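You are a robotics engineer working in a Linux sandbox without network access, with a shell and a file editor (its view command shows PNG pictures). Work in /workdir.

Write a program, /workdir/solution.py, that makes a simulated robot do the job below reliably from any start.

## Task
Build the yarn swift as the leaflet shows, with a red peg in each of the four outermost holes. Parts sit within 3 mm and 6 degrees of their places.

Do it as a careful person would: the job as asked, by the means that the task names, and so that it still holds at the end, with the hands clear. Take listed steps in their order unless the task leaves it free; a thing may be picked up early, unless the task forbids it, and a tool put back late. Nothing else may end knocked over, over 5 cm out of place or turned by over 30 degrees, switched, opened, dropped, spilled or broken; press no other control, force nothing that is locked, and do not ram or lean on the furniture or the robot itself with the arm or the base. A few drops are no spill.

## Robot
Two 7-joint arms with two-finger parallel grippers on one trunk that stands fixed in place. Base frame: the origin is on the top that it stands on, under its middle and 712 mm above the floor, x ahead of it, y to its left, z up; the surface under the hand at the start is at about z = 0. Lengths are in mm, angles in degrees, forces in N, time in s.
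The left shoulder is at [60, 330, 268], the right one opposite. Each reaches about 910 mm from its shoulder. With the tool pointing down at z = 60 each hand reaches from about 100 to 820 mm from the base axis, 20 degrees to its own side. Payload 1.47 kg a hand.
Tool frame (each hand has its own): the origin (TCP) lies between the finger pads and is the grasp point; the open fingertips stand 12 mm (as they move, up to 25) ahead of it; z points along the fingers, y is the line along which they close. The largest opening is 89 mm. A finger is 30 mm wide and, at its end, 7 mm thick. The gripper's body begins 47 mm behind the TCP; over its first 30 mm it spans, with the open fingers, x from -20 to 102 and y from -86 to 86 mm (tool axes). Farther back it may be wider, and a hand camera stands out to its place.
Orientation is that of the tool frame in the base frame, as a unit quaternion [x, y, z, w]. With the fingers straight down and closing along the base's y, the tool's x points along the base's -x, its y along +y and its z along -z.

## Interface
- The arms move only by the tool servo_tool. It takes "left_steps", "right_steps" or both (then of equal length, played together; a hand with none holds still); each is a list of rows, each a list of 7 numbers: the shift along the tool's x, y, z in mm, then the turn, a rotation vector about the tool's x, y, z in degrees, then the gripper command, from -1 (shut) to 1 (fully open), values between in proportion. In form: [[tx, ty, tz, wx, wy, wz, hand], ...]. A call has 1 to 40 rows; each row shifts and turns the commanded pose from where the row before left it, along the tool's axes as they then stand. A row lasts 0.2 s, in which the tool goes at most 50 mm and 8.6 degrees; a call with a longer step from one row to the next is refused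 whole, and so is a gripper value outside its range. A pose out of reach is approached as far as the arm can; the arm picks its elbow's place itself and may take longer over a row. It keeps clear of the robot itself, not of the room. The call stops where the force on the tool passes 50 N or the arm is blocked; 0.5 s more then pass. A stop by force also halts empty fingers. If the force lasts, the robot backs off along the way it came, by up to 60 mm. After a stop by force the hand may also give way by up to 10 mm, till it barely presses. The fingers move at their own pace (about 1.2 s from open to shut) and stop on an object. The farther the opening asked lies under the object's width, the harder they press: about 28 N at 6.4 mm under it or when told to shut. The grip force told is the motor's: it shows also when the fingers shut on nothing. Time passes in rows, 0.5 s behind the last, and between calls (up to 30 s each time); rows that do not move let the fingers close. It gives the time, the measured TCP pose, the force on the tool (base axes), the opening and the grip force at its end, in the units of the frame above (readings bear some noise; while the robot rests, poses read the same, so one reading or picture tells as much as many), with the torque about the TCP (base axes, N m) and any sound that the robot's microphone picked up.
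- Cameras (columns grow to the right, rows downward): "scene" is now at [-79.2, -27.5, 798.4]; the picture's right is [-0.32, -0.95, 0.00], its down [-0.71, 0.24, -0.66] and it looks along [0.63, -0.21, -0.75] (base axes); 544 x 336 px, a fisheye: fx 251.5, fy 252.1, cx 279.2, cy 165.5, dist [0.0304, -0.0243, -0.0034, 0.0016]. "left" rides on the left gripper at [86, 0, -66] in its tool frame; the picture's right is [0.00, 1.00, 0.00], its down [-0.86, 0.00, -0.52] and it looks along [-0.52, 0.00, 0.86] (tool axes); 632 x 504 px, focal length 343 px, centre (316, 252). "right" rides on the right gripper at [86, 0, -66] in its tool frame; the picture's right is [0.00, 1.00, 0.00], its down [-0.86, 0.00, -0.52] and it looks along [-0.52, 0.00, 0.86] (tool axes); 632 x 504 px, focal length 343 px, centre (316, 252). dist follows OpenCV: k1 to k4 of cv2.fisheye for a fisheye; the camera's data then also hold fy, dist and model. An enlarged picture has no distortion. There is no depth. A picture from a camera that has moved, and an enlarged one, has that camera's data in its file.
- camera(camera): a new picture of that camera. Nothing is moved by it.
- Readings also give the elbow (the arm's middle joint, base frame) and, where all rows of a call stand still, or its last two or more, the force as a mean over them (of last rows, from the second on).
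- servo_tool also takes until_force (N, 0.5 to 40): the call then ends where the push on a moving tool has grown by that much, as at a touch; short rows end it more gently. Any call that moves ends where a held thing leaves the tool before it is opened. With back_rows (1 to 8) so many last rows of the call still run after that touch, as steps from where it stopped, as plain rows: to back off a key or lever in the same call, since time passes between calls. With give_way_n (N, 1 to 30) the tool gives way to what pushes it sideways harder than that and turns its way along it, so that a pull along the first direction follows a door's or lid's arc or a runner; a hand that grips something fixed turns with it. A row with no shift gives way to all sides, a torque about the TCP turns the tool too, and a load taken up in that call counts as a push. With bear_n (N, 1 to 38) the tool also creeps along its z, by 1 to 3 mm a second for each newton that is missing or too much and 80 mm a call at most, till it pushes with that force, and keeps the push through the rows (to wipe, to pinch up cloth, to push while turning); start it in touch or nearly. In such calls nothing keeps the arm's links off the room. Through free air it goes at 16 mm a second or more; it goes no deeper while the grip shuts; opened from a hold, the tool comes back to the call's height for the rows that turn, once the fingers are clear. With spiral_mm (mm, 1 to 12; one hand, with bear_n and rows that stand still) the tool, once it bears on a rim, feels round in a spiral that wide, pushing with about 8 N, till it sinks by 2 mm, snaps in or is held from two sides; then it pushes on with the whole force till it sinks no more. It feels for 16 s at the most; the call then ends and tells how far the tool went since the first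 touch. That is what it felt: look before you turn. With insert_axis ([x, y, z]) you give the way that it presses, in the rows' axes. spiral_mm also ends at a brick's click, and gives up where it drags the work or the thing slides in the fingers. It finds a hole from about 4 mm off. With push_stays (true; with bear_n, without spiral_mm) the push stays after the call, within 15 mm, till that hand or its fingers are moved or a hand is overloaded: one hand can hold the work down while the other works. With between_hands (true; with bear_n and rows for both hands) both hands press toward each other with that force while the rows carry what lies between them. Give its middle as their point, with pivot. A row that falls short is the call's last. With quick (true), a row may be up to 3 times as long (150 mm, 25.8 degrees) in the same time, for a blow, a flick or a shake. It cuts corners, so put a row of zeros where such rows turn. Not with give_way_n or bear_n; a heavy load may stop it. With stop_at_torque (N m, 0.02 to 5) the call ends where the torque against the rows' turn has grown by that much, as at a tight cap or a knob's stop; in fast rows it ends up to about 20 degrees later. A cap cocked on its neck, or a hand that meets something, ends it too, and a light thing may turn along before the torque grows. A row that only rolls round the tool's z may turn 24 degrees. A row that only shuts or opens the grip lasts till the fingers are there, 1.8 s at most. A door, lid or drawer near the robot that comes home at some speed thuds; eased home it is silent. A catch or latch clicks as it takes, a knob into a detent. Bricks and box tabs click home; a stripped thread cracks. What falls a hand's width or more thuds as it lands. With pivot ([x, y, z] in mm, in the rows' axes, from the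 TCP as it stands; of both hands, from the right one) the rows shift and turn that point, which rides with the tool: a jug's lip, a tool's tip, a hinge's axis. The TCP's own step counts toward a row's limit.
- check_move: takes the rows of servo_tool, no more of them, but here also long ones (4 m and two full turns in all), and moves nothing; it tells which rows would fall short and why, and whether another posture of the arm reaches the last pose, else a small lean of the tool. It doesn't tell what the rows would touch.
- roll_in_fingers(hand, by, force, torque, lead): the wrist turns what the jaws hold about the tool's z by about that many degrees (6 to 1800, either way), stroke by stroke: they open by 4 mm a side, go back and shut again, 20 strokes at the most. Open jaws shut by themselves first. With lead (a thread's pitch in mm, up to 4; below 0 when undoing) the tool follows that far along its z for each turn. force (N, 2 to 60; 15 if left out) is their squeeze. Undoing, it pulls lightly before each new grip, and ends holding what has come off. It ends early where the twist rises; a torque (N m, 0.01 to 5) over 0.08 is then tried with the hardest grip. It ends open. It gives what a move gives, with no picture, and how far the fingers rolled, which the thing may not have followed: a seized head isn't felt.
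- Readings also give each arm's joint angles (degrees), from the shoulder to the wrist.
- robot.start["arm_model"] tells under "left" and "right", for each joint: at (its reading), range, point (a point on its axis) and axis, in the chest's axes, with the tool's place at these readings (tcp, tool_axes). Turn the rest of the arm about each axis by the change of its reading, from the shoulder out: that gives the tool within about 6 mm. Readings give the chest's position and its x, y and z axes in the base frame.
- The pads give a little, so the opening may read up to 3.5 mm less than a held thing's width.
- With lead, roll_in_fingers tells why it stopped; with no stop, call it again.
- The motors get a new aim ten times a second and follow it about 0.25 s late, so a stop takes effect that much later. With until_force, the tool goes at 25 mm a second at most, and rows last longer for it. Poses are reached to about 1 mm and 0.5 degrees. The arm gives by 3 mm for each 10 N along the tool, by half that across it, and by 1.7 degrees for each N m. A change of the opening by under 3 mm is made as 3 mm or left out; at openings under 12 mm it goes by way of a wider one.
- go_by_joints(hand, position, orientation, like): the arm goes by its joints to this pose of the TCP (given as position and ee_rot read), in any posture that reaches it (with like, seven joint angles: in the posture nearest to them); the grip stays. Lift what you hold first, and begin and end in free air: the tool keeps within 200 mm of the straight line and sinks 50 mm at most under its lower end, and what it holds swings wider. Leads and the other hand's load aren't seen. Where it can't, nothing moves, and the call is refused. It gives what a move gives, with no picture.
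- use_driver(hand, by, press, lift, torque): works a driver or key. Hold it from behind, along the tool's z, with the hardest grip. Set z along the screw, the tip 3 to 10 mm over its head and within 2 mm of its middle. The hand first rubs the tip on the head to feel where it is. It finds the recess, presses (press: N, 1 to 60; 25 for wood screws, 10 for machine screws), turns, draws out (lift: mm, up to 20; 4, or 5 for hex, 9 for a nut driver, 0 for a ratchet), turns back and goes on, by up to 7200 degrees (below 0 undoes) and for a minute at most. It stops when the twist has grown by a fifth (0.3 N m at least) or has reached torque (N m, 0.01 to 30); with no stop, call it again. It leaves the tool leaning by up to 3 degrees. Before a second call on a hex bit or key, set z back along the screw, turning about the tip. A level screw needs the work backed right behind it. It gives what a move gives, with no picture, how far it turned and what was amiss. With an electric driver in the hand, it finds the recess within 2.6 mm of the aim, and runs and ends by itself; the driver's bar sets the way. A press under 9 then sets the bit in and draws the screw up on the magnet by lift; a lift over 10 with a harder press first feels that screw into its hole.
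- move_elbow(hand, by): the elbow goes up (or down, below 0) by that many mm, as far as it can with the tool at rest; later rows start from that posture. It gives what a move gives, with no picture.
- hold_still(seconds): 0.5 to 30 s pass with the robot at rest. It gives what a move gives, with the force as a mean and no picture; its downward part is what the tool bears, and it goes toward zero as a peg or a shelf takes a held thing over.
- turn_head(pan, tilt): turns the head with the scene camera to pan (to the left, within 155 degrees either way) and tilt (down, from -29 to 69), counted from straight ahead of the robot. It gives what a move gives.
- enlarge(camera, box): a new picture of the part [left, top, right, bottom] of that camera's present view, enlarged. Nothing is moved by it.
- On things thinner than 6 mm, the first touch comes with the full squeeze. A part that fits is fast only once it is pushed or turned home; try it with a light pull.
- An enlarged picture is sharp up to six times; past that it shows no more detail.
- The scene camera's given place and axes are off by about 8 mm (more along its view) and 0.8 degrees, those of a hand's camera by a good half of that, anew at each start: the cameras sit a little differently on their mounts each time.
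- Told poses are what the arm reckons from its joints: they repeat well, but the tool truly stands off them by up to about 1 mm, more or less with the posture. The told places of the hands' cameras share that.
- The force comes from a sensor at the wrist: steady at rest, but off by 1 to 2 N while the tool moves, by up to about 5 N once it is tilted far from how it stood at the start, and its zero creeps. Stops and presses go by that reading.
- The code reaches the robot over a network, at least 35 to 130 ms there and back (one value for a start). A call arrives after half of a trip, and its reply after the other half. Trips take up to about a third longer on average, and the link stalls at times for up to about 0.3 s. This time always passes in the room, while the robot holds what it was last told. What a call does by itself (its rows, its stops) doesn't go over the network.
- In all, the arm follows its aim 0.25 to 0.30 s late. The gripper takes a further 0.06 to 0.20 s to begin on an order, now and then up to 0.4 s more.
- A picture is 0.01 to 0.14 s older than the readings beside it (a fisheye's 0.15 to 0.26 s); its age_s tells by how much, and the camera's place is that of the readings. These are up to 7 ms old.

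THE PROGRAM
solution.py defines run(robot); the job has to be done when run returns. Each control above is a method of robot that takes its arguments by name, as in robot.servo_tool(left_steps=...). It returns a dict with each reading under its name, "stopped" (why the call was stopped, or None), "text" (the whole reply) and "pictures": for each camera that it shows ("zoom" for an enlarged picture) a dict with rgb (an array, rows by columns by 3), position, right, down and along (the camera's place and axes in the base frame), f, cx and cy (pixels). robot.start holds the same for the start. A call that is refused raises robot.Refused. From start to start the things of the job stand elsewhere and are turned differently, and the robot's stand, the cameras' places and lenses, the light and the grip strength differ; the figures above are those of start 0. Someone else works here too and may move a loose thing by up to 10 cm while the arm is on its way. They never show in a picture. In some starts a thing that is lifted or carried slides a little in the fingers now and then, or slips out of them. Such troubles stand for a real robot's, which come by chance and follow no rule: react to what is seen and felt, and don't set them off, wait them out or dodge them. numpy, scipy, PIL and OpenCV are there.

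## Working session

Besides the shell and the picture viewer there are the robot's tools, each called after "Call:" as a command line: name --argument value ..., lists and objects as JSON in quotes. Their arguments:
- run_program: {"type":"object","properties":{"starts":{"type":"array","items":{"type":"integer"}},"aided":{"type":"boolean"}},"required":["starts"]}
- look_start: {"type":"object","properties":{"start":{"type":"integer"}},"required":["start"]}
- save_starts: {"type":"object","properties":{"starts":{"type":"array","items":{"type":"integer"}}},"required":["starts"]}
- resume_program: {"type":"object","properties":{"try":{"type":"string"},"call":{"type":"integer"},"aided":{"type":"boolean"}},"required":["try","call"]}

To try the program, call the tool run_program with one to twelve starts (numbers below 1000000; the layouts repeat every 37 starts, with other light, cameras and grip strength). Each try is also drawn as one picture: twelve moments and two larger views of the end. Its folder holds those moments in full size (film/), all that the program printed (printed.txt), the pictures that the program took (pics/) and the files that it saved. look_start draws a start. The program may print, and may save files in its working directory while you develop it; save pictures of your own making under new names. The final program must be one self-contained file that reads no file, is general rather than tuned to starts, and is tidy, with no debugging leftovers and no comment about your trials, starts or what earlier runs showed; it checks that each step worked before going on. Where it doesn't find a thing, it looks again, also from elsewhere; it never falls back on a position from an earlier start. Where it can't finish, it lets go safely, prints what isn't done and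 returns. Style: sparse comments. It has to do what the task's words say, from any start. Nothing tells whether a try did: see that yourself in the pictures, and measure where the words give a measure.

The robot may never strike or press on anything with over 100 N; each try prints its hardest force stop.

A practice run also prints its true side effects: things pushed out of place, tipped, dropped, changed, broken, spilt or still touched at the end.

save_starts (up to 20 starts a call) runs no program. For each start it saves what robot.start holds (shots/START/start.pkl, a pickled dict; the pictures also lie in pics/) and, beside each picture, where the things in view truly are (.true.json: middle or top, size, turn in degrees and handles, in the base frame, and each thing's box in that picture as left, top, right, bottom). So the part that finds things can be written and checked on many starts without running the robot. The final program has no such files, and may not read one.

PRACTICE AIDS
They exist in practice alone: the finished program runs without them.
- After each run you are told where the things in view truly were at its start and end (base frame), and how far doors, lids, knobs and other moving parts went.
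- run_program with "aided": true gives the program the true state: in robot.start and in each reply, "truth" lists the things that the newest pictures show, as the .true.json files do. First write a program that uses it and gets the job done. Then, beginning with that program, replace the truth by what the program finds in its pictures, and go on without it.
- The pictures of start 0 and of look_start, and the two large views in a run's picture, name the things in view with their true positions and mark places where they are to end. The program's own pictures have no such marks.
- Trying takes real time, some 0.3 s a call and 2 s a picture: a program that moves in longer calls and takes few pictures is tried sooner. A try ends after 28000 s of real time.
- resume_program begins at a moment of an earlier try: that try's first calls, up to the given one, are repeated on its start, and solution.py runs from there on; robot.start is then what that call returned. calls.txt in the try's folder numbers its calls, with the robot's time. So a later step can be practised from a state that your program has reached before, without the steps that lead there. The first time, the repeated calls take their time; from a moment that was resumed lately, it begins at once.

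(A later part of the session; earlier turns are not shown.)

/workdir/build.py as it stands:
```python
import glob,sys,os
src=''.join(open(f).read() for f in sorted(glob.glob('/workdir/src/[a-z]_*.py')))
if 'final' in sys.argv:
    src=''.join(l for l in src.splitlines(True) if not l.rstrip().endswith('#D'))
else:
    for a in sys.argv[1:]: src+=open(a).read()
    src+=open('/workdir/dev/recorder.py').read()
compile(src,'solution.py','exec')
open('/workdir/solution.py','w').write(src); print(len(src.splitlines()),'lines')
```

```bash
cd /workdir && cat src/c_vision.py src/d_search.py
```

```text
# ---------------------------------------------------------------- measuring in pictures

RANDOM = np.random.default_rng(0)
CAMERA_MOUNT = shift(86.4, 0, -66) @ turn(y=-31.15) @ turn(z=90)


def finger_reach(opening):
    """How far the fingertips stand ahead of the TCP."""
    return np.sqrt(55.0 ** 2 - (opening / 2 - 9) ** 2) - 30


def finger_solids(opening):
    tip, y = finger_reach(opening), opening / 2
    solids = []
    for s in (-1, 1):
        solids += [box((-15, 15), (s * y, s * (y + 6.5)), (tip - 42, tip)),
                   box((-9, 9), (s * (y + 5), s * (y + 14)), (tip - 40, tip - 7)),
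                   box((-14, 14), (s * (y + 1), s * (y + 19)), (-47, tip - 37))]
    return solids


def log_tones(rgb):
    """Per pixel log(R/G), log(B/G) and log(G)."""
    r, g, b = cv2.split(np.log(rgb + 8))
    return cv2.merge([r - g, b - g, g])


class View:
    """A hand camera's picture. All views share the array that holds the camera's mount error."""

    def __init__(self, picture, mount_error, tcp, opening):
        self.rgb = np.asarray(picture["rgb"], np.uint8)
        self.mount_error, self.opening = mount_error, opening
        axes = np.column_stack([picture[k] for k in ("right", "down", "along")])
        self.tool = frame(Rotation.from_matrix(axes @ CAMERA_MOUNT[:3, :3].T).as_matrix(), tcp)
        self.f = picture["f"]
        self.centre = np.array([picture["cx"], picture["cy"]]) - 0.5
        self.size = np.array(self.rgb.shape[1::-1])

    @property
    def pose(self):
        return self.tool @ CAMERA_MOUNT @ twist(self.mount_error)

    @cached_property
    def smooth(self):
        return cv2.GaussianBlur(self.rgb.astype(np.float32), (0, 0), 0.7)

    @cached_property
    def tones(self):
        return log_tones(self.smooth)

    def project(self, points):
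        q = apply(inv(self.pose), points)
        return q[..., :2] / np.maximum(q[..., 2:], 1.0) * self.f + self.centre

    def inside(self, pixels, border=3):
        return ((pixels > border) & (pixels < self.size - 1 - border)).all(-1)

    def sees(self, points, others=()):
        seen = self.inside(self.project(points))
        eye, tool = self.pose[:3, 3], self.tool
        for solid in finger_solids(self.opening):
            seen[seen] = ~solid.moved(tool).hides(points[seen], eye, 1.0)
        for solid in others:
            seen[seen] = ~solid.hides(points[seen], eye, -0.5)
        return seen

    def outline(self, shape, pose, others=()):
        """A shape's visible edge points, their pixels, their normals, and which run lengthwise."""
        points, tangents = shape.outline(apply(inv(pose), self.pose[:3, 3]))
        seen = self.sees(apply(pose, points), others)
        points, tangents = points[seen], tangents[seen]
        pixels = self.project(apply(pose, points))
        along = unit(self.project(apply(pose, points + 0.1 * tangents)) - pixels)
        return points, pixels, along[:, ::-1] * (1, -1), np.abs(tangents @ shape.axis) > 0.99

    def scale(self, points):
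        """Pixels per mm."""
        return self.f / norm(points - self.pose[:3, 3])

    def edges_across(self, pixels, normals, reach, bright=False):
        """The best edges within reach along each normal: their offsets and merits from 0 to 1."""
        if not len(pixels):
            return np.zeros((2, 0, 4))
        limit = min(np.ceil(reach.max()), 90) + 2.5
        steps = np.arange(-limit, limit + 0.1, 0.5)
        sideways = normals[:, ::-1] * (1, -1)
        lanes = np.array([
            cv2.remap(self.smooth, np.float32((pixels + side * sideways)[:, None]
                                              + steps[:, None] * normals[:, None]),
                      None, cv2.INTER_CUBIC, borderMode=cv2.BORDER_REPLICATE)
            for side in (-1.5, 0, 1.5)])
        profile = lanes.mean(0)
        if bright:
            grey = profile.sum(2)
            strength = grey[:, 4:-4] - np.maximum(grey[:, :-8], grey[:, 8:]) * 0.6 \
                - np.minimum(grey[:, :-8], grey[:, 8:]) * 0.4
        else:
            strength = norm(profile[:, 5:-3] - profile[:, 3:-5])
        steps = steps[5:-5]
        a, b, c = strength[:, :-2], strength[:, 1:-1], strength[:, 2:]
        askew = norm(lanes[0] - lanes[2])[:, 5:-5]
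        merit = b ** 2 / (b ** 2 + (0.7 * askew) ** 2 + 4 * np.abs(b) + 25)
        merit *= (b >= a) & (b > c) & (b > 2) & (np.abs(steps) <= reach[:, None])
        best = np.arange(len(pixels))[:, None], np.argsort(-merit, 1)[:, :4]
        a, b, c = a[best], b[best], c[best]
        fine = 0.25 * (a - c) / np.minimum(a - 2 * b + c, -1e-6)
        return steps[best[1]] + np.clip(fine, -0.5, 0.5), merit[best]


def adjust(layout, sigma, reaches):
    """The parameters x that bring most model edges onto edges in the pictures.

    layout(x) lists (view, shape, pose, solids that may hide it); sigma is the spread expected
    of each parameter, 0 for a fixed one; each round looks for edges within its reach in mm.
    """
    free = np.flatnonzero(sigma)
    x, sigma = np.zeros(len(sigma)), np.array(sigma, float)[free]
    for reach in reaches:
        samples, edges = [], []
        for view, shape, pose, others in layout(x):
            points, pixels, normals, _ = view.outline(shape, pose, others)
            scale = view.scale(apply(pose, points))
            samples.append((points, normals))
            edges.append((*view.edges_across(pixels, normals, reach * scale + 2, shape.bright),
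                          scale))
        offsets, merits, scale = map(np.concatenate, zip(*edges))

        def across(at):
            return np.concatenate([
                (view.project(apply(pose, points)) * normals).sum(1)
                for (view, _, pose, _), (points, normals) in zip(layout(at), samples)])

        J = (np.stack([across(x + 0.01 * np.eye(len(x))[i]) for i in free]) - across(x)).T / 0.01
        steps = RANDOM.normal(0, sigma * reach / reaches[0], (60 if reach > 1.5 else 1, len(free)))
        steps[0] = 0
        for blur in np.geomspace(reach / 3, max(0.1, reach / 20), 7):
            width = 0.5 + blur * scale
            misses = (offsets - (steps @ J.T)[..., None]) / width[:, None]
            pull = merits * np.exp(-0.5 * np.minimum(misses ** 2, 30))
            targets = offsets[np.arange(len(J)), pull.argmax(-1)]
            weights = 0.3 * pull.max(-1) / width ** 2
            normal = (J.T * weights[:, None]) @ J + np.diag(sigma ** -2)
            wanted = (weights * targets) @ J - x[free] / sigma ** 2
            steps = np.linalg.solve(normal, wanted[..., None])[..., 0]
        scores = pull.max(-1).sum(1) - 0.5 * norm((x[free] + steps) / sigma) ** 2
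        x[free] += steps[scores.argmax()]
    layout(x)
    return x


def support(sights):
    """From 0 to 1: how far the pictures bear out the edges, both lengthwise and across."""
    hits, counts = np.zeros(2), np.zeros(2)
    for view, shape, pose, others in sights:
        points, pixels, normals, lengthwise = view.outline(shape, pose, others)
        slack = 1.1 + 0.25 * view.scale(apply(pose, points))
        merits = view.edges_across(pixels, normals, slack, shape.bright)[1][:, 0]
        hits += np.bincount(lengthwise, np.clip(merits * 4 - 0.7, 0, 1), 2)
        counts += np.bincount(lengthwise, minlength=2)
    overall = hits.sum() / (counts.sum() + 10)
    return float(np.min((hits + 15 * overall) / (counts + 15)))


def fit(items, views, pivot, sigma, reaches=(6, 3, 1, 1)):
    """Moves items (shape, pose, solids that may hide it) as one. Returns support and motion."""
    def motion(x):
        return pivot @ twist(x) @ inv(pivot)

    def layout(x):
        return [(view, shape, motion(x) @ pose, others)
                for view in views for shape, pose, others in items]

    x = adjust(layout, sigma, reaches)
    return support(layout(x)), motion(x)


# ---------------------------------------------------------------- finding things

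# log(R/G) and log(B/G) relative to the mat's: their middle, their spread, their slant.
COLOURS = {"mat": ((0.0, 0.0), (0.11, 0.07), 0.0),
           "teal": ((-0.07, 0.18), (0.28, 0.09), 0.0),
           "red": ((1.05, 0.12), (0.26, 0.25), 0.0),
           "brown": ((0.62, -0.02), (0.11, 0.19), 0.7),
           "beech": ((0.55, -0.19), (0.13, 0.16), 0.2),
           "cream": ((0.35, 0.04), (0.10, 0.12), 0.0),
           "steel": ((0.30, 0.10), (0.18, 0.15), 0.0)}


class Evidence:
    """Where a view shows one colour, and up to what height each pixel is hidden."""

    def __init__(self, view, colour, tint, others=(), ignored=()):
        self.view = view
        middle, width, slant = COLOURS[colour]
        a, b, light = cv2.split(view.tones - np.float32(tint + (*middle, 0)))
        burnt = view.smooth > 248
        a, b = a * ~(burnt[..., 0] & (a < 0)), b * ~(burnt[..., 1] & (b > 0))
        distance = ((a + slant * b) / width[0]) ** 2 + (b / width[1]) ** 2
        if colour not in ("cream", "steel", "beech"):
            distance[burnt[..., 0] & (view.smooth[..., 1] > 200)] = 9
        darkest = -0.3 if colour in ("cream", "steel") else -1.2
        self.like = np.clip((light - darkest) * 4 + 1, 0, 1) / (1 + distance ** 3)
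        self.cover = np.full(a.shape, -np.inf, np.float32)
        fingers = [s.moved(view.tool) for s in finger_solids(view.opening)]
        layers = [(s.pose[2, 3], s) for s in others] + [(1e4, s) for s in (*ignored, *fingers)]
        to_camera = inv(view.pose)
        for height, solid in sorted(layers, key=lambda layer: layer[0]):
            points = surface(solid, max(solid.half.min(), solid.half.max() / 6))
            points = points[apply(to_camera, points)[:, 2] > 10]
            if len(points):
                hull = cv2.convexHull(view.project(points).astype(np.int32))
                cv2.fillConvexPoly(self.cover, hull, float(height))

    @cached_property
    def near_edge(self):
        change = cv2.morphologyEx(self.view.tones, cv2.MORPH_GRADIENT, np.ones((4, 4)))
        strong = (contrast(change) > 0.7).astype(np.uint8)
        distance = cv2.distanceTransform(1 - strong, cv2.DIST_L2, 3)
        return cv2.blur(self.like, (5, 5)) * (distance < 22 * self.view.f / self.view.pose[2, 3])

    def pixels(self, points):
        """The indices of the points' pixels, and which of the points can be seen."""
        pixels = self.view.project(points)
        seen = self.view.inside(pixels, 0)
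        u, v = np.moveaxis((pixels * seen[..., None] + 0.5).astype(int), -1, 0)
        return (v, u), seen & (self.cover[v, u] < points[..., 2])


def contrast(change):
    size = norm(change * np.float32([10, 10, 5])) ** 2
    return size / (1 + size)


def match(shape, poses, evidence, gap=2.0):
    """From 0 to 1 for each pose: how well the pictures show the shape's outline and holes."""
    axes, origins = poses[:, :3, :3], poses[:, :3, 3]
    sums = np.zeros((4, len(poses)))

    def placed(i, points):
        return np.einsum("nij,nj->ni", axes[i], points)

    def faces(eyes, points, normals):
        return eyes @ normals.T - (points * normals).sum(1)

    points, tangents, first, second = np.moveaxis(shape.probes, 1, 0)
    for e in evidence:
        tones = e.view.tones
        eyes = np.einsum("nji,nj->ni", axes, e.view.pose[:3, 3] - origins)
        i, k = np.nonzero(faces(eyes, points, first) * faces(eyes, points, second) < 0)
        out = unit(np.cross(tangents[k], eyes[i] - points[k]))
        out = placed(i, out * gap * np.sign((out * (first + second)[k]).sum(1))[:, None])
        at = placed(i, points[k]) + origins[i]
        (inner, seen), (outer, seen_too) = e.pixels(at - out), e.pixels(at + out)
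        seen &= seen_too
        step = np.maximum(contrast(tones[inner] - tones[outer]) * (1 - 0.25 * e.like[outer]), 0)
        sums[0] += np.bincount(i, seen * e.like[inner] * step, len(poses))
        sums[1] += np.bincount(i, seen, len(poses))
        i, k = np.nonzero(faces(eyes, *np.moveaxis(shape.holes, 1, 0)) > 0.5 * norm(eyes)[:, None])
        at = placed(i, shape.holes[k, 0]) + origins[i]
        hole, seen = e.pixels(at)
        rim = np.min([tones[e.pixels(at + 10 * side * axes[i, :, a])[0]][:, 2]
                      for side in (-1, 1) for a in (0, 1)], 0)
        dark = np.clip((rim - tones[hole][:, 2]) * 3, 0, 1)
        sums[2] += np.bincount(i, seen * dark, len(poses))
        sums[3] += np.bincount(i, seen, len(poses))
    holes = (sums[2] + 0.3) / (sums[3] + 0.5) if len(shape.holes) else 1.0
    return sums[0] / (sums[1] + 0.05 * len(points)) * (0.4 + 0.6 * holes)


def colour_share(points, evidence):
    total, count = 0, 0.3
    for e in evidence:
        pixels, seen = e.pixels(points)
        total, count = total + (e.near_edge[pixels] * seen).sum(-1), count + seen.sum(-1)
    return total / count


def lying(shape, evidence, low, high, count=60000):
    """Poses between two corners of the table that have the shape's colour along their middle."""
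    poses = []
    for rest, height in shape.rests:
        n = count // len(shape.rests)
        tries = int(np.prod(high - low) / 10 / len(shape.rests)) + n
        raised = RANDOM.uniform(0, 70, tries) * (RANDOM.random(tries) < 0.5)
        centres = np.c_[RANDOM.uniform(low, high, (tries, 2)), height + 4 + raised]
        likely = np.flatnonzero(colour_share(centres[:, None], evidence) > 0.45)
        if len(likely):
            pick = RANDOM.choice(likely, min(n, 100 * len(likely)))
            slope = np.arcsin(np.minimum(raised[pick] / shape.half.max(), 0.8))
            angles = np.c_[RANDOM.uniform(0, 2 * np.pi, len(pick)),
                           slope * RANDOM.integers(-1, 2, len(pick))]
            batch = np.tile(np.eye(4), (len(pick), 1, 1))
            batch[:, :3, :3] = Rotation.from_euler("ZY", angles).as_matrix() @ rest[:3, :3]
            batch[:, :3, 3] = centres[pick]
            share = colour_share(apply(batch, shape.core), evidence)
            poses += list(batch[np.argsort(-np.minimum(share, 0.75), kind="stable")[:n // 10]])
    return poses


def polish(shape, pose, evidence, gaps, count=150):
    """Random search near a pose, ever finer. Returns the score and the pose."""
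    for gap in gaps:
        sigma = np.repeat([gap, min(gap / shape.half.max(), 0.12)], 3) * (1, 1, 0.5, 0.5, 0.5, 1)
        steps = RANDOM.normal(0, 1, (count, 6)) * sigma * RANDOM.choice([0.4, 1, 2], (count, 1))
        steps[0] = 0
        poses = np.tile(pose, (count, 1, 1))
        poses[:, :3, :3] = Rotation.from_rotvec(steps[:, 3:]).as_matrix() @ pose[:3, :3]
        poses[:, :3, 3] += steps[:, :3]
        poses[1::3, :3, 3] += np.outer(RANDOM.normal(0, gap / 25, len(poses[1::3])),
                                       pose[:3, :3] @ shape.core[0])
        sunk = -apply(poses, shape.probes[::3, 0])[..., 2].min(1)
        scores = match(shape, poses, evidence, gap) - 0.02 * np.maximum(sunk - 2, 0)
        pose = poses[scores.argmax()]
    return scores.max(), pose


def search(shape, evidence, poses):
    """The few likeliest poses of a shape near any of the given ones."""
    if not poses:
        return []
    poses = np.array(poses)
    scores = match(shape, poses, evidence, min(6.0, 0.7 * shape.half.min()))
    marks, found = apply(poses, shape.core), []
    while len(found) < 12 and scores.max() > 0.05:
        best = scores.argmax()
        found.append((0.0, poses[best]))
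        same_way_up = np.abs(poses[:, 2, 2] - poses[best, 2, 2]) < 0.5
        scores[same_way_up & (norm(marks - marks[best]).max(1) < 20)] = 0
    for gaps, keep in (((5, 4, 3), 12), ((4, 3, 3, 2), 6), ((3, 2, 2, 2), 4)):
        found = sorted((polish(shape, pose, evidence, gaps) for _, pose in found[:keep]),
                       key=lambda result: -result[0])
    return [pose for score, pose in found if score > 0.2]


def search_by_top(shape, evidence, low, high):
    """Upright poses of a mirror-bright pin, of which only the top has a colour of its own."""
    x, y = np.meshgrid(*(np.arange(a, b, 2.5) for a, b in zip(low, high)))
    ring = np.array([edge[0] for edge in ring_edge(0 * Z, 9, Z, 8)])
    found = []
    for ground in (0, MAT_TOP, MAT_TOP + 18, MAT_TOP + 24):
        tops = np.c_[x.ravel(), y.ravel(), np.full(x.size, ground + 2 * shape.half[2])]
        tops = tops[colour_share(tops[:, None], evidence) > 0.6]
        if len(tops):
            around = colour_share(tops[:, None] + ring, evidence)
            best = np.argmax(colour_share(tops[:, None], evidence) - around)
            found.append(shift(*tops[best] - shape.half[2] * Z))
    return found
```

Call:
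run_program --starts '[65,66,68,69,70,71,72,73,74,75,76,84]'

```text
start 65: the program ran to its end; ended at 499 s after 375 calls; force stops 0; side effects: none; picture: runs/044_start65/film.png
truly, at the start (base frame, mm): swift cross foot middle [397.0, 70.0, 17.0], turned 9.0 degrees; swift spindle middle [255.0, 50.0, 50.0], turned -90.0 degrees; swift collar middle [323.0, -46.0, 17.0], turned 104.0 degrees; plain swift arm middle [150.0, -55.0, 15.0], turned -90.0 degrees; teal swift arm middle [202.0, -414.0, 15.0], turned -177.0 degrees; swift peg middle [255.0, -480.0, 53.0], turned -90.0 degrees; swift peg middle [255.0, -565.0, 53.0], turned -90.0 degrees; swift peg middle [345.0, -480.0, 53.0], turned -90.0 degrees; swift peg middle [345.0, -565.0, 53.0], turned -90.0 degrees; jute pouch middle [635.0, 7.0, 310.0], turned -90.0 degrees; twine roll middle [624.0, -233.0, 246.0], turned -90.0 degrees; twine roll middle [624.0, -233.0, 322.0], turned -90.0 degrees; yarn swift leaflet middle [510.0, -250.0, 133.0], turned -90.0 degrees; twine roll middle [624.0, -297.0, 246.0], turned -90.0 degrees; big clear tub middle [624.0, -297.0, 296.0], turned -90.0 degrees; twine roll middle [624.0, -297.0, 322.0], turned -90.0 degrees
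truly, at the end (base frame, mm): swift cross foot middle [286.0, -250.0, 18.0], turned 0.0 degrees; swift spindle middle [286.0, -249.0, 54.0], turned -136.0 degrees; swift collar middle [286.0, -250.0, 41.0], turned 68.0 degrees; plain swift arm middle [286.0, -249.0, 61.0], turned 135.0 degrees; teal swift arm middle [286.0, -249.0, 61.0], turned -135.0 degrees; swift peg middle [403.0, -132.0, 99.0], turned -29.0 degrees; swift peg middle [170.0, -132.0, 101.0], turned 15.0 degrees; swift peg middle [170.0, -365.0, 103.0], turned -74.0 degrees; swift peg middle [402.0, -366.0, 101.0], turned -61.0 degrees; felt pen middle [612.0, 20.0, 302.0], turned -99.0 degrees; felt pen middle [612.0, 5.0, 302.0], turned 50.0 degrees; felt pen middle [612.0, -24.0, 298.0], turned 56.0 degrees; jute pouch middle [635.0, 7.0, 310.0], turned -90.0 degrees; paper towel roll middle [590.0, 533.0, 302.0], turned 90.0 degrees; sealed crayon case middle [625.0, 237.0, 422.0], turned -90.0 degrees; twine roll middle [624.0, -233.0, 246.0], turned -90.0 degrees
truly, parts that move: left socket flap turns from 0 (shut) to 95 (open) degrees: -0 at the start, -0 to -0 on the way, -0 at the end
Looking again: the fingers didn't shut on what they were to take
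The yarn swift is built.

start 66: the program ran to its end; ended at 483 s after 349 calls; force stops 0; side effects: none; picture: runs/044_start66/film.png
truly, at the start (base frame, mm): swift cross foot middle [383.0, 81.0, 18.0], turned -116.0 degrees; swift spindle middle [255.0, 50.0, 50.0], turned -90.0 degrees; swift collar middle [371.0, -169.0, 17.0], turned 33.0 degrees; plain swift arm middle [158.0, 9.0, 15.0], turned 75.0 degrees; teal swift arm middle [182.0, -571.0, 15.0], turned 91.0 degrees; swift peg middle [255.0, -480.0, 53.0], turned -90.0 degrees; swift peg middle [255.0, -565.0, 53.0], turned -90.0 degrees; swift peg middle [345.0, -565.0, 53.0], turned -90.0 degrees; jute pouch middle [635.0, 7.0, 310.0], turned -90.0 degrees; twine roll middle [624.0, -233.0, 322.0], turned -90.0 degrees; twine roll middle [624.0, -233.0, 246.0], turned -90.0 degrees; yarn swift leaflet middle [510.0, -250.0, 133.0], turned -90.0 degrees; twine roll middle [624.0, -297.0, 322.0], turned -90.0 degrees; big clear tub middle [624.0, -297.0, 296.0], turned -90.0 degrees; twine roll middle [624.0, -297.0, 246.0], turned -90.0 degrees; big tub lid middle [624.0, -297.0, 394.0], turned -90.0 degrees
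truly, at the end (base frame, mm): swift cross foot middle [285.0, -250.0, 18.0], turned 180.0 degrees; swift spindle middle [285.0, -250.0, 54.0], turned -135.0 degrees; swift collar middle [285.0, -250.0, 41.0], turned 30.0 degrees; plain swift arm middle [285.0, -249.0, 61.0], turned -45.0 degrees; teal swift arm middle [285.0, -250.0, 61.0], turned -135.0 degrees; swift peg middle [402.0, -133.0, 101.0], turned -14.0 degrees; swift peg middle [168.0, -132.0, 101.0], turned 14.0 degrees; swift peg middle [168.0, -366.0, 101.0], turned -75.0 degrees; swift peg middle [400.0, -367.0, 101.0], turned -61.0 degrees; felt pen middle [612.0, 20.0, 302.0], turned -99.0 degrees; felt pen middle [612.0, 5.0, 302.0], turned 50.0 degrees; felt pen middle [612.0, -24.0, 298.0], turned 56.0 degrees; felt pen middle [629.0, -13.0, 295.0], turned -165.0 degrees; jute pouch middle [635.0, 7.0, 310.0], turned -90.0 degrees; paper towel roll middle [590.0, 533.0, 302.0], turned 90.0 degrees; sealed crayon case middle [625.0, 237.0, 422.0], turned -90.0 degrees
truly, parts that move: left socket flap turns from 0 (shut) to 95 (open) degrees: -0 at the start, -0 to -0 on the way, -0 at the end
The yarn swift is built.

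start 68: the program ran to its end; ended at 535 s after 387 calls; force stops 0; side effects: none; picture: runs/044_start68/film.png
truly, at the start (base frame, mm): swift cross foot middle [385.0, -7.0, 18.0], turned 131.0 degrees; swift collar middle [355.0, -335.0, 17.0], turned 102.0 degrees; plain swift arm middle [150.0, -155.0, 15.0], turned -90.0 degrees; teal swift arm middle [150.0, -545.0, 15.0], turned -90.0 degrees; swift peg middle [255.0, -580.0, 53.0], turned -90.0 degrees; swift peg middle [255.0, -665.0, 53.0], turned -90.0 degrees; swift peg middle [345.0, -580.0, 53.0], turned -90.0 degrees; swift peg middle [345.0, -665.0, 53.0], turned -90.0 degrees; felt pen middle [612.0, -124.0, 298.0], turned 56.0 degrees; felt pen middle [625.0, -99.0, 298.0], turned -103.0 degrees; felt pen middle [629.0, -113.0, 295.0], turned -165.0 degrees; jute pouch middle [635.0, -93.0, 310.0], turned -90.0 degrees; sealed crayon case middle [625.0, 137.0, 422.0], turned -90.0 degrees; twine roll middle [624.0, -333.0, 322.0], turned -90.0 degrees; twine roll middle [624.0, -333.0, 246.0], turned -90.0 degrees; yarn swift leaflet middle [510.0, -350.0, 133.0], turned -90.0 degrees
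truly, at the end (base frame, mm): swift cross foot middle [285.0, -350.0, 18.0], turned 0.0 degrees; swift spindle middle [285.0, -349.0, 54.0], turned -150.0 degrees; swift collar middle [285.0, -350.0, 41.0], turned 91.0 degrees; plain swift arm middle [285.0, -350.0, 61.0], turned 135.0 degrees; teal swift arm middle [285.0, -349.0, 61.0], turned 45.0 degrees; swift peg middle [401.0, -232.0, 101.0], turned -14.0 degrees; swift peg middle [402.0, -466.0, 101.0], turned -45.0 degrees; swift peg middle [169.0, -466.0, 101.0], turned -105.0 degrees; swift peg middle [169.0, -233.0, 101.0], turned 1.0 degrees; coloured pencil middle [610.0, -701.0, 308.0], turned -133.0 degrees; coloured pencil middle [617.0, -670.0, 307.0], turned 117.0 degrees; coloured pencil middle [616.0, -728.0, 307.0], turned -155.0 degrees; paper towel roll middle [590.0, 433.0, 302.0], turned 90.0 degrees; jute pouch middle [635.0, -692.0, 310.0], turned -90.0 degrees; coloured pencil middle [654.0, -683.0, 310.0], turned -10.0 degrees; felt pen middle [612.0, -882.0, 305.0], turned -52.0 degrees
truly, parts that move: left socket flap turns from 0 (shut) to 95 (open) degrees: -0 at the start, -0 to -0 on the way, -0 at the end
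The yarn swift is built.

start 69: the program ran to its end; ended at 507 s after 371 calls; force stops 0; side effects: none; picture: runs/044_start69/film.png
truly, at the start (base frame, mm): swift cross foot middle [397.0, 3.0, 18.0], turned -123.0 degrees; swift spindle middle [255.0, -50.0, 50.0], turned -90.0 degrees; swift collar middle [346.0, -403.0, 17.0], turned 3.0 degrees; plain swift arm middle [150.0, -155.0, 15.0], turned -90.0 degrees; teal swift arm middle [153.0, -607.0, 15.0], turned 71.0 degrees; swift peg middle [255.0, -580.0, 53.0], turned -90.0 degrees; swift peg middle [255.0, -665.0, 53.0], turned -90.0 degrees; swift peg middle [345.0, -580.0, 53.0], turned -90.0 degrees; swift peg middle [345.0, -665.0, 53.0], turned -90.0 degrees; jute pouch middle [635.0, -93.0, 310.0], turned -90.0 degrees; sealed crayon case middle [625.0, 136.0, 422.0], turned -90.0 degrees; twine roll middle [623.0, -333.0, 322.0], turned -90.0 degrees; twine roll middle [623.0, -333.0, 246.0], turned -90.0 degrees; yarn swift leaflet middle [510.0, -350.0, 133.0], turned -90.0 degrees; swift bottom foot middle [285.0, -350.0, 18.0], turned -90.0 degrees; big clear tub middle [623.0, -397.0, 296.0], turned -90.0 degrees
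truly, at the end (base frame, mm): swift cross foot middle [286.0, -350.0, 18.0], turned 180.0 degrees; swift spindle middle [285.0, -350.0, 54.0], turned -150.0 degrees; swift collar middle [285.0, -350.0, 41.0], turned 19.0 degrees; plain swift arm middle [285.0, -350.0, 61.0], turned 135.0 degrees; teal swift arm middle [286.0, -350.0, 61.0], turned -135.0 degrees; swift peg middle [403.0, -234.0, 99.0], turned -15.0 degrees; swift peg middle [402.0, -467.0, 101.0], turned -45.0 degrees; swift peg middle [169.0, -466.0, 103.0], turned -106.0 degrees; swift peg middle [169.0, -233.0, 101.0], turned 0.0 degrees; coloured pencil middle [610.0, -663.0, 308.0], turned -167.0 degrees; coloured pencil middle [610.0, -701.0, 308.0], turned -133.0 degrees; coloured pencil middle [610.0, -721.0, 308.0], turned -146.0 degrees; coloured pencil middle [617.0, -671.0, 307.0], turned 117.0 degrees; coloured pencil middle [616.0, -728.0, 307.0], turned -155.0 degrees; paper towel roll middle [590.0, 433.0, 302.0], turned 90.0 degrees; jute pouch middle [635.0, -692.0, 310.0], turned -90.0 degrees
truly, parts that move: left socket flap turns from 0 (shut) to 95 (open) degrees: -0 at the start, -0 to -0 on the way, -0 at the end
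The yarn swift is built.

start 70: the program ran to its end; ended at 1342 s after 1017 calls; force stops 0; side effects: none; picture: runs/044_start70/film.png
truly, at the start (base frame, mm): swift cross foot middle [337.0, -48.0, 18.0], turned -79.0 degrees; swift collar middle [224.0, -179.0, 17.0], turned 41.0 degrees; plain swift arm middle [150.0, -155.0, 15.0], turned -90.0 degrees; teal swift arm middle [150.0, -545.0, 15.0], turned -90.0 degrees; swift peg middle [255.0, -580.0, 53.0], turned -90.0 degrees; swift peg middle [255.0, -665.0, 53.0], turned -90.0 degrees; swift peg middle [345.0, -580.0, 53.0], turned -90.0 degrees; swift peg middle [345.0, -665.0, 53.0], turned -90.0 degrees; felt pen middle [612.0, -124.0, 298.0], turned 56.0 degrees; jute pouch middle [635.0, -93.0, 310.0], turned -90.0 degrees; sealed crayon case middle [625.0, 137.0, 422.0], turned -90.0 degrees; twine roll middle [624.0, -333.0, 322.0], turned -90.0 degrees; twine roll middle [624.0, -333.0, 246.0], turned -90.0 degrees; yarn swift leaflet middle [510.0, -350.0, 133.0], turned -90.0 degrees; twine roll middle [624.0, -397.0, 322.0], turned -90.0 degrees; big clear tub middle [624.0, -397.0, 296.0], turned -90.0 degrees
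truly, at the end (base frame, mm): swift cross foot middle [337.0, -48.0, 18.0], turned -79.0 degrees; swift spindle middle [255.0, -50.0, 50.0], turned -90.0 degrees; swift collar middle [224.0, -179.0, 17.0], turned 41.0 degrees; plain swift arm middle [150.0, -155.0, 15.0], turned -90.0 degrees; teal swift arm middle [150.0, -545.0, 15.0], turned -90.0 degrees; swift peg middle [255.0, -580.0, 53.0], turned -90.0 degrees; swift peg middle [255.0, -665.0, 53.0], turned -90.0 degrees; swift peg middle [345.0, -580.0, 53.0], turned -90.0 degrees; swift peg middle [345.0, -665.0, 53.0], turned -90.0 degrees; paper towel roll middle [590.0, 433.0, 302.0], turned 90.0 degrees; swift bottom foot middle [285.0, -350.0, 18.0], turned -90.0 degrees; swift project board middle [265.0, -350.0, 14.0], turned -90.0 degrees; yarn swift leaflet middle [510.0, -350.0, 133.0], turned -90.0 degrees; sealed crayon case middle [625.0, 137.0, 422.0], turned -90.0 degrees; left socket flap middle [578.0, 400.0, 4.0], turned to -0.0 degrees (shut 0.0, open 95.0); felt pen middle [612.0, -124.0, 298.0], turned 56.0 degrees
truly, parts that move: left socket flap turns from 0 (shut) to 95 (open) degrees: -0 at the start, -0 to -0 on the way, -0 at the end
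Looking again: the cross foot isn't where it was seen
Looking again: the cross foot isn't where it was seen
Looking again: the cross foot isn't where it was seen
Not done: cross foot, spindle, collar, plain arm, teal arm, peg, peg, peg, peg.

start 71: the program ran to its end; ended at 548 s after 400 calls; force stops 0; side effects: none; picture: runs/044_start71/film.png
truly, at the start (base frame, mm): swift cross foot middle [370.0, 6.0, 18.0], turned 42.0 degrees; swift spindle middle [255.0, -50.0, 50.0], turned -90.0 degrees; swift collar middle [355.0, -265.0, 17.0], turned 74.0 degrees; plain swift arm middle [150.0, -155.0, 15.0], turned -90.0 degrees; teal swift arm middle [150.0, -545.0, 15.0], turned -90.0 degrees; swift peg middle [255.0, -580.0, 53.0], turned -90.0 degrees; swift peg middle [255.0, -665.0, 53.0], turned -90.0 degrees; swift peg middle [345.0, -580.0, 53.0], turned -90.0 degrees; swift peg middle [345.0, -665.0, 53.0], turned -90.0 degrees; felt pen middle [612.0, -95.0, 302.0], turned 50.0 degrees; felt pen middle [625.0, -99.0, 298.0], turned -103.0 degrees; felt pen middle [612.0, -124.0, 298.0], turned 56.0 degrees; jute pouch middle [635.0, -93.0, 310.0], turned -90.0 degrees; felt pen middle [629.0, -113.0, 295.0], turned -165.0 degrees; sealed crayon case middle [625.0, 136.0, 422.0], turned -90.0 degrees; twine roll middle [623.0, -333.0, 246.0], turned -90.0 degrees
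truly, at the end (base frame, mm): swift cross foot middle [285.0, -350.0, 18.0], turned 0.0 degrees; swift spindle middle [285.0, -350.0, 54.0], turned -151.0 degrees; swift collar middle [285.0, -350.0, 41.0], turned 38.0 degrees; plain swift arm middle [285.0, -350.0, 61.0], turned 135.0 degrees; teal swift arm middle [285.0, -350.0, 61.0], turned 45.0 degrees; swift peg middle [401.0, -233.0, 101.0], turned -15.0 degrees; swift peg middle [401.0, -467.0, 101.0], turned -45.0 degrees; swift peg middle [169.0, -467.0, 101.0], turned -105.0 degrees; swift peg middle [169.0, -233.0, 101.0], turned 1.0 degrees; coloured pencil middle [610.0, -701.0, 308.0], turned -133.0 degrees; coloured pencil middle [610.0, -721.0, 308.0], turned -146.0 degrees; coloured pencil middle [617.0, -671.0, 307.0], turned 117.0 degrees; coloured pencil middle [616.0, -728.0, 307.0], turned -155.0 degrees; paper towel roll middle [590.0, 433.0, 302.0], turned 90.0 degrees; jute pouch middle [635.0, -692.0, 310.0], turned -90.0 degrees; coloured pencil middle [654.0, -683.0, 310.0], turned -10.0 degrees
truly, parts that move: left socket flap turns from 0 (shut) to 95 (open) degrees: -0 at the start, -0 to -0 on the way, -0 at the end
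Looking again: stopped in row 7 (right hand): the held thing left the tool; the commanded pose is now the measured one
The yarn swift is built.

start 72: the program ran to its end; ended at 611 s after 469 calls; force stops 0; side effects: none; picture: runs/044_start72/film.png
truly, at the start (base frame, mm): swift cross foot middle [334.0, -32.0, 18.0], turned -95.0 degrees; swift spindle middle [255.0, -50.0, 50.0], turned -90.0 degrees; swift collar middle [370.0, -286.0, 17.0], turned -57.0 degrees; plain swift arm middle [169.0, -94.0, 15.0], turned -102.0 degrees; teal swift arm middle [149.0, -569.0, 15.0], turned -86.0 degrees; swift peg middle [255.0, -580.0, 53.0], turned -90.0 degrees; swift peg middle [255.0, -665.0, 53.0], turned -90.0 degrees; swift peg middle [345.0, -580.0, 53.0], turned -90.0 degrees; swift peg middle [345.0, -665.0, 53.0], turned -90.0 degrees; felt pen middle [613.0, -64.0, 298.0], turned -100.0 degrees; felt pen middle [612.0, -80.0, 302.0], turned -99.0 degrees; felt pen middle [623.0, -58.0, 298.0], turned 55.0 degrees; felt pen middle [612.0, -95.0, 302.0], turned 50.0 degrees; felt pen middle [625.0, -99.0, 298.0], turned -103.0 degrees; felt pen middle [612.0, -124.0, 298.0], turned 56.0 degrees; jute pouch middle [635.0, -93.0, 310.0], turned -90.0 degrees
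truly, at the end (base frame, mm): swift cross foot middle [287.0, -349.0, 18.0], turned 180.0 degrees; swift spindle middle [288.0, -348.0, 54.0], turned -146.0 degrees; swift collar middle [287.0, -348.0, 41.0], turned -71.0 degrees; plain swift arm middle [288.0, -348.0, 61.0], turned 136.0 degrees; teal swift arm middle [288.0, -347.0, 61.0], turned 45.0 degrees; swift peg middle [404.0, -229.0, 99.0], turned -57.0 degrees; swift peg middle [406.0, -463.0, 101.0], turned -30.0 degrees; swift peg middle [173.0, -465.0, 103.0], turned -105.0 degrees; swift peg middle [170.0, -232.0, 101.0], turned 11.0 degrees; coloured pencil middle [610.0, -663.0, 308.0], turned -167.0 degrees; coloured pencil middle [610.0, -701.0, 308.0], turned -133.0 degrees; coloured pencil middle [617.0, -671.0, 307.0], turned 117.0 degrees; coloured pencil middle [616.0, -728.0, 307.0], turned -155.0 degrees; paper towel roll middle [590.0, 433.0, 302.0], turned 90.0 degrees; coloured pencil middle [623.0, -714.0, 305.0], turned 143.0 degrees; jute pouch middle [635.0, -692.0, 310.0], turned -90.0 degrees
truly, parts that move: left socket flap turns from 0 (shut) to 95 (open) degrees: -0 at the start, -0 to -0 on the way, -0 at the end
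Looking again: the peg isn't where it was put
Looking again: the swift isn't as it was seen
The yarn swift is built.

start 73: the program ran to its end; ended at 504 s after 365 calls; force stops 0; side effects: none; picture: runs/044_start73/film.png
truly, at the start (base frame, mm): swift cross foot middle [376.0, -15.0, 18.0], turned -117.0 degrees; swift collar middle [227.0, -452.0, 17.0], turned -176.0 degrees; plain swift arm middle [168.0, -102.0, 15.0], turned 102.0 degrees; teal swift arm middle [150.0, -545.0, 15.0], turned -90.0 degrees; swift peg middle [255.0, -580.0, 53.0], turned -90.0 degrees; swift peg middle [255.0, -665.0, 53.0], turned -90.0 degrees; swift peg middle [345.0, -580.0, 53.0], turned -90.0 degrees; swift peg middle [345.0, -665.0, 53.0], turned -90.0 degrees; jute pouch middle [635.0, -93.0, 310.0], turned -90.0 degrees; twine roll middle [624.0, -333.0, 322.0], turned -90.0 degrees; twine roll middle [624.0, -333.0, 246.0], turned -90.0 degrees; sealed crayon case middle [625.0, 137.0, 422.0], turned -90.0 degrees; yarn swift leaflet middle [510.0, -350.0, 133.0], turned -90.0 degrees; big clear tub middle [624.0, -397.0, 296.0], turned -90.0 degrees; twine roll middle [624.0, -397.0, 322.0], turned -90.0 degrees; twine roll middle [624.0, -397.0, 246.0], turned -90.0 degrees
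truly, at the end (base frame, mm): swift cross foot middle [285.0, -350.0, 18.0], turned -180.0 degrees; swift spindle middle [286.0, -350.0, 54.0], turned -147.0 degrees; swift collar middle [285.0, -350.0, 41.0], turned -146.0 degrees; plain swift arm middle [286.0, -349.0, 61.0], turned -44.0 degrees; teal swift arm middle [286.0, -349.0, 61.0], turned 45.0 degrees; swift peg middle [403.0, -232.0, 100.0], turned -15.0 degrees; swift peg middle [404.0, -465.0, 101.0], turned -44.0 degrees; swift peg middle [171.0, -466.0, 102.0], turned -105.0 degrees; swift peg middle [169.0, -234.0, 101.0], turned -1.0 degrees; coloured pencil middle [610.0, -701.0, 308.0], turned -133.0 degrees; coloured pencil middle [617.0, -670.0, 307.0], turned 117.0 degrees; coloured pencil middle [616.0, -728.0, 307.0], turned -155.0 degrees; paper towel roll middle [590.0, 433.0, 302.0], turned 90.0 degrees; jute pouch middle [635.0, -692.0, 310.0], turned -90.0 degrees; coloured pencil middle [654.0, -683.0, 310.0], turned -10.0 degrees; felt pen middle [612.0, -882.0, 305.0], turned -52.0 degrees
truly, parts that move: left socket flap turns from 0 (shut) to 95 (open) degrees: -0 at the start, -0 to -0 on the way, -0 at the end
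The yarn swift is built.

start 74: the program ran to its end; ended at 604 s after 494 calls; force stops 0; side effects: none; picture: runs/044_start74/film.png
truly, at the start (base frame, mm): swift cross foot middle [365.0, -140.0, 18.0], turned -90.0 degrees; swift spindle middle [255.0, -100.0, 50.0], turned -90.0 degrees; swift collar middle [223.0, -325.0, 17.0], turned -19.0 degrees; plain swift arm middle [150.0, -205.0, 15.0], turned -90.0 degrees; teal swift arm middle [150.0, -595.0, 15.0], turned -90.0 degrees; swift peg middle [255.0, -630.0, 53.0], turned -90.0 degrees; swift peg middle [255.0, -715.0, 53.0], turned -90.0 degrees; swift peg middle [345.0, -630.0, 53.0], turned -90.0 degrees; swift peg middle [345.0, -715.0, 53.0], turned -90.0 degrees; felt pen middle [613.0, -114.0, 298.0], turned -100.0 degrees; felt pen middle [612.0, -130.0, 302.0], turned -99.0 degrees; felt pen middle [623.0, -108.0, 298.0], turned 55.0 degrees; felt pen middle [612.0, -145.0, 302.0], turned 50.0 degrees; felt pen middle [625.0, -149.0, 298.0], turned -103.0 degrees; felt pen middle [612.0, -174.0, 298.0], turned 56.0 degrees; jute pouch middle [635.0, -143.0, 310.0], turned -90.0 degrees
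truly, at the end (base frame, mm): swift cross foot middle [285.0, -400.0, 18.0], turned 180.0 degrees; swift spindle middle [285.0, -399.0, 54.0], turned -147.0 degrees; swift collar middle [285.0, -400.0, 41.0], turned -30.0 degrees; plain swift arm middle [286.0, -399.0, 61.0], turned 136.0 degrees; teal swift arm middle [286.0, -399.0, 61.0], turned 45.0 degrees; swift peg middle [402.0, -282.0, 99.0], turned -26.0 degrees; swift peg middle [404.0, -515.0, 101.0], turned -59.0 degrees; swift peg middle [170.0, -516.0, 102.0], turned -105.0 degrees; swift peg middle [168.0, -284.0, 101.0], turned -15.0 degrees; coloured pencil middle [610.0, -751.0, 308.0], turned -133.0 degrees; coloured pencil middle [610.0, -771.0, 308.0], turned -146.0 degrees; paper towel roll middle [590.0, 383.0, 302.0], turned 90.0 degrees; coloured pencil middle [617.0, -721.0, 307.0], turned 117.0 degrees; coloured pencil middle [616.0, -778.0, 307.0], turned -155.0 degrees; jute pouch middle [635.0, -742.0, 310.0], turned -90.0 degrees; coloured pencil middle [654.0, -733.0, 310.0], turned -10.0 degrees
truly, parts that move: left socket flap turns from 0 (shut) to 95 (open) degrees: -0 at the start, -0 to -0 on the way, -0 at the end
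The yarn swift is built.

start 75: the program ran to its end; ended at 1066 s after 714 calls; force stops 0; side effects: none; picture: runs/044_start75/film.png
truly, at the start (base frame, mm): swift cross foot middle [364.0, 90.0, 18.0], turned -114.0 degrees; swift spindle middle [255.0, 50.0, 50.0], turned -90.0 degrees; swift collar middle [204.0, -283.0, 17.0], turned -179.0 degrees; plain swift arm middle [152.0, -70.0, 15.0], turned -105.0 degrees; teal swift arm middle [128.0, -592.0, 15.0], turned -74.0 degrees; swift peg middle [255.0, -480.0, 53.0], turned -90.0 degrees; swift peg middle [255.0, -565.0, 53.0], turned -90.0 degrees; swift peg middle [345.0, -565.0, 53.0], turned -90.0 degrees; jute pouch middle [635.0, 7.0, 310.0], turned -90.0 degrees; twine roll middle [623.0, -233.0, 246.0], turned -90.0 degrees; yarn swift leaflet middle [510.0, -250.0, 133.0], turned -90.0 degrees; twine roll middle [623.0, -233.0, 322.0], turned -90.0 degrees; twine roll middle [623.0, -297.0, 246.0], turned -90.0 degrees; big clear tub middle [623.0, -297.0, 296.0], turned -90.0 degrees; twine roll middle [623.0, -297.0, 322.0], turned -90.0 degrees; swift bottom foot middle [285.0, -250.0, 18.0], turned -90.0 degrees
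truly, at the end (base frame, mm): swift cross foot middle [286.0, -251.0, 18.0], turned 180.0 degrees; swift spindle middle [285.0, -251.0, 54.0], turned -124.0 degrees; swift collar middle [285.0, -251.0, 41.0], turned 176.0 degrees; plain swift arm middle [286.0, -251.0, 61.0], turned 135.0 degrees; teal swift arm middle [286.0, -251.0, 61.0], turned 45.0 degrees; swift peg middle [403.0, -136.0, 101.0], turned 70.0 degrees; swift peg middle [170.0, -134.0, 101.0], turned 100.0 degrees; swift peg middle [168.0, -367.0, 101.0], turned -177.0 degrees; swift peg middle [402.0, -369.0, 101.0], turned -62.0 degrees; coloured pencil middle [610.0, -563.0, 308.0], turned -167.0 degrees; coloured pencil middle [610.0, -601.0, 308.0], turned -133.0 degrees; coloured pencil middle [610.0, -621.0, 308.0], turned -146.0 degrees; coloured pencil middle [617.0, -571.0, 307.0], turned 117.0 degrees; coloured pencil middle [616.0, -628.0, 307.0], turned -155.0 degrees; jute pouch middle [635.0, -592.0, 310.0], turned -90.0 degrees; coloured pencil middle [654.0, -583.0, 310.0], turned -10.0 degrees
truly, parts that move: left socket flap turns from 0 (shut) to 95 (open) degrees: -0 at the start, -0 to -0 on the way, -0 at the end
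Looking again: stopped in row 6 (right hand): the held thing left the tool; the commanded pose is now the measured one
Looking again: the collar isn't where it was seen
The yarn swift is built.

start 76: the program ran to its end; ended at 523 s after 389 calls; force stops 0; side effects: none; picture: runs/044_start76/film.png
truly, at the start (base frame, mm): swift cross foot middle [328.0, -50.0, 18.0], turned 87.0 degrees; swift collar middle [357.0, -307.0, 17.0], turned 37.0 degrees; plain swift arm middle [150.0, -155.0, 15.0], turned -90.0 degrees; teal swift arm middle [171.0, -499.0, 15.0], turned 177.0 degrees; swift peg middle [255.0, -580.0, 53.0], turned -90.0 degrees; swift peg middle [255.0, -665.0, 53.0], turned -90.0 degrees; swift peg middle [345.0, -580.0, 53.0], turned -90.0 degrees; swift peg middle [345.0, -665.0, 53.0], turned -90.0 degrees; felt pen middle [612.0, -95.0, 302.0], turned 50.0 degrees; felt pen middle [612.0, -124.0, 298.0], turned 56.0 degrees; jute pouch middle [635.0, -93.0, 310.0], turned -90.0 degrees; sealed crayon case middle [625.0, 137.0, 422.0], turned -90.0 degrees; twine roll middle [624.0, -333.0, 322.0], turned -90.0 degrees; twine roll middle [624.0, -333.0, 246.0], turned -90.0 degrees; yarn swift leaflet middle [510.0, -350.0, 133.0], turned -90.0 degrees; twine roll middle [624.0, -397.0, 322.0], turned -90.0 degrees
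truly, at the end (base frame, mm): swift cross foot middle [285.0, -352.0, 18.0], turned 0.0 degrees; swift spindle middle [285.0, -352.0, 54.0], turned -148.0 degrees; swift collar middle [285.0, -352.0, 41.0], turned 0.0 degrees; plain swift arm middle [285.0, -352.0, 61.0], turned 134.0 degrees; teal swift arm middle [285.0, -353.0, 61.0], turned -136.0 degrees; swift peg middle [402.0, -237.0, 101.0], turned -15.0 degrees; swift peg middle [400.0, -471.0, 101.0], turned -45.0 degrees; swift peg middle [167.0, -468.0, 101.0], turned -106.0 degrees; swift peg middle [170.0, -234.0, 101.0], turned -1.0 degrees; coloured pencil middle [610.0, -701.0, 308.0], turned -133.0 degrees; coloured pencil middle [617.0, -670.0, 307.0], turned 117.0 degrees; coloured pencil middle [616.0, -728.0, 307.0], turned -155.0 degrees; paper towel roll middle [590.0, 433.0, 302.0], turned 90.0 degrees; jute pouch middle [635.0, -692.0, 310.0], turned -90.0 degrees; coloured pencil middle [654.0, -683.0, 310.0], turned -10.0 degrees; felt pen middle [612.0, -882.0, 305.0], turned -52.0 degrees
truly, parts that move: left socket flap turns from 0 (shut) to 95 (open) degrees: -0 at the start, -0 to -0 on the way, -0 at the end
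The yarn swift is built.

start 84: the program ran to its end; ended at 558 s after 394 calls; force stops 0; side effects: none; picture: runs/044_start84/film.png
truly, at the start (base frame, mm): swift cross foot middle [401.0, 547.0, 17.0], turned 0.0 degrees; swift spindle middle [255.0, 550.0, 50.0], turned -90.0 degrees; swift collar middle [267.0, 606.0, 17.0], turned 162.0 degrees; plain swift arm middle [115.0, 453.0, 15.0], turned 7.0 degrees; teal swift arm middle [219.0, -122.0, 15.0], turned -1.0 degrees; swift peg middle [255.0, 20.0, 53.0], turned -90.0 degrees; swift peg middle [255.0, -65.0, 53.0], turned -90.0 degrees; swift peg middle [345.0, 20.0, 53.0], turned -90.0 degrees; swift peg middle [345.0, -65.0, 53.0], turned -90.0 degrees; twine roll middle [624.0, 139.0, 246.0], turned -90.0 degrees; big clear tub middle [624.0, 203.0, 296.0], turned -90.0 degrees; twine roll middle [624.0, 203.0, 246.0], turned -90.0 degrees; twine roll middle [624.0, 203.0, 322.0], turned -90.0 degrees; big tub lid middle [624.0, 203.0, 394.0], turned -90.0 degrees; twine roll middle [624.0, 267.0, 246.0], turned -90.0 degrees; twine roll middle [624.0, 267.0, 322.0], turned -90.0 degrees
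truly, at the end (base frame, mm): swift cross foot middle [285.0, 250.0, 18.0], turned 0.0 degrees; swift spindle middle [286.0, 250.0, 54.0], turned -179.0 degrees; swift collar middle [286.0, 251.0, 41.0], turned 89.0 degrees; plain swift arm middle [286.0, 250.0, 61.0], turned -45.0 degrees; teal swift arm middle [286.0, 250.0, 61.0], turned 45.0 degrees; swift peg middle [403.0, 367.0, 101.0], turned -27.0 degrees; swift peg middle [404.0, 134.0, 101.0], turned -61.0 degrees; swift peg middle [170.0, 133.0, 101.0], turned -105.0 degrees; swift peg middle [169.0, 366.0, 101.0], turned -17.0 degrees; jute pouch middle [635.0, -92.0, 310.0], turned -90.0 degrees; felt pen middle [612.0, -479.0, 296.0], turned -88.0 degrees; felt pen middle [612.0, -501.0, 296.0], turned 147.0 degrees; felt pen middle [612.0, -520.0, 296.0], turned 142.0 degrees; felt pen middle [612.0, -536.0, 300.0], turned -111.0 degrees; felt pen middle [612.0, -282.0, 305.0], turned -52.0 degrees; felt pen middle [612.0, -342.0, 301.0], turned 140.0 degrees
Looking again: stopped in row 8 (left hand): the held thing left the tool; the commanded pose is now the measured one
The yarn swift is built.
```

View /workdir/runs/044_start70/film.png

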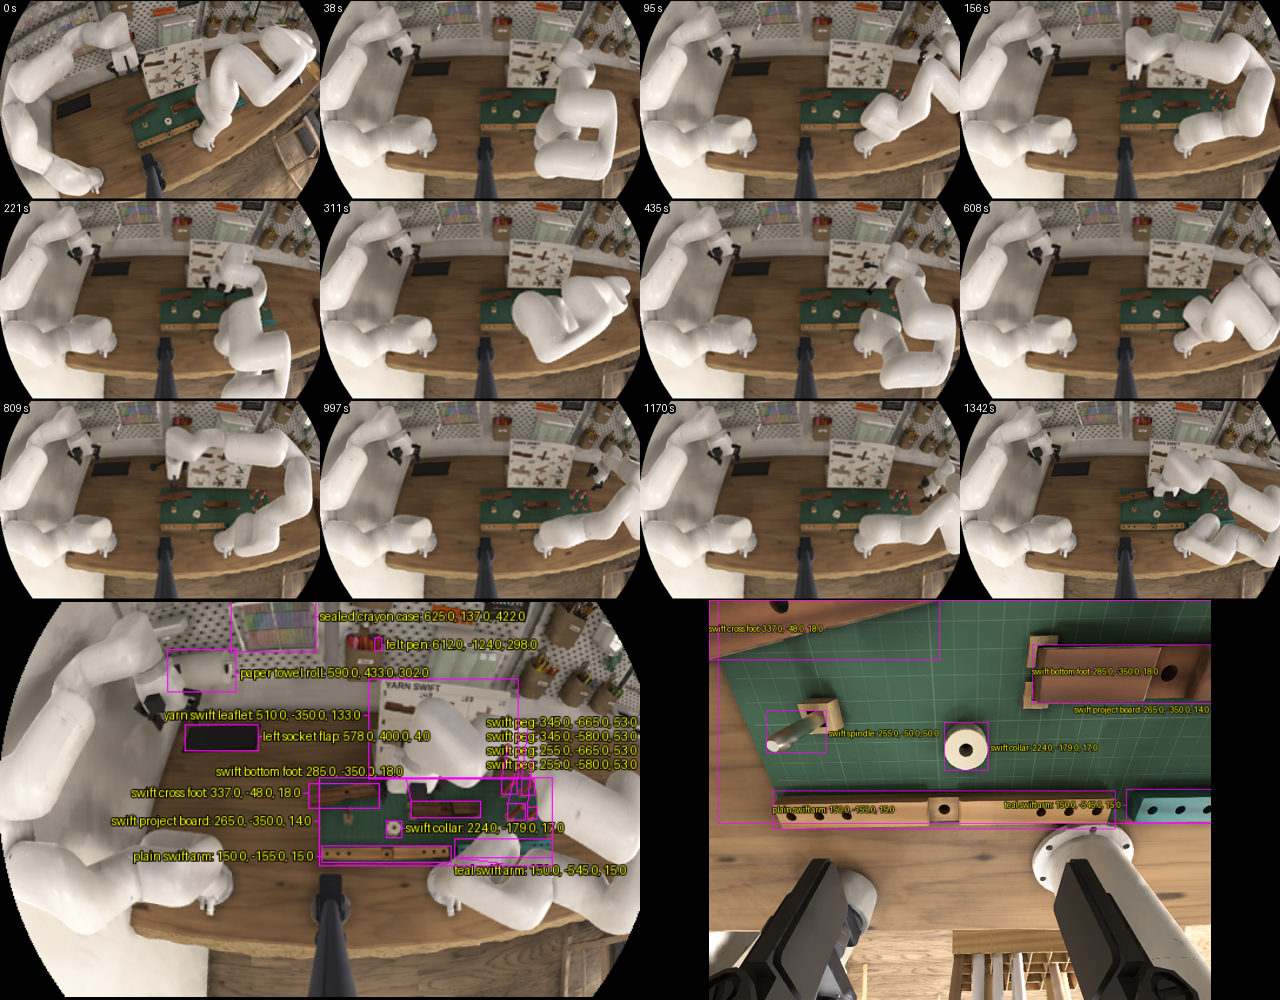

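```bash
cd /workdir && cp solution.py dev/final_044.py && python build.py && ls runs/044_start70/pics | head -30
```

```text
2019 lines
000_left.json
000_left.png
000_right.json
000_right.png
000_scene.json
000_scene.png
003_scene.json
003_scene.png
011_right.json
011_right.png
014_right.json
014_right.png
018_right.json
018_right.png
021_right.json
021_right.png
025_right.json
025_right.png
030_right.json
030_right.png
034_right.json
034_right.png
041_right.json
041_right.png
042_zoom.json
042_zoom.png
049_right.json
049_right.png
052_right.json
052_right.png
```

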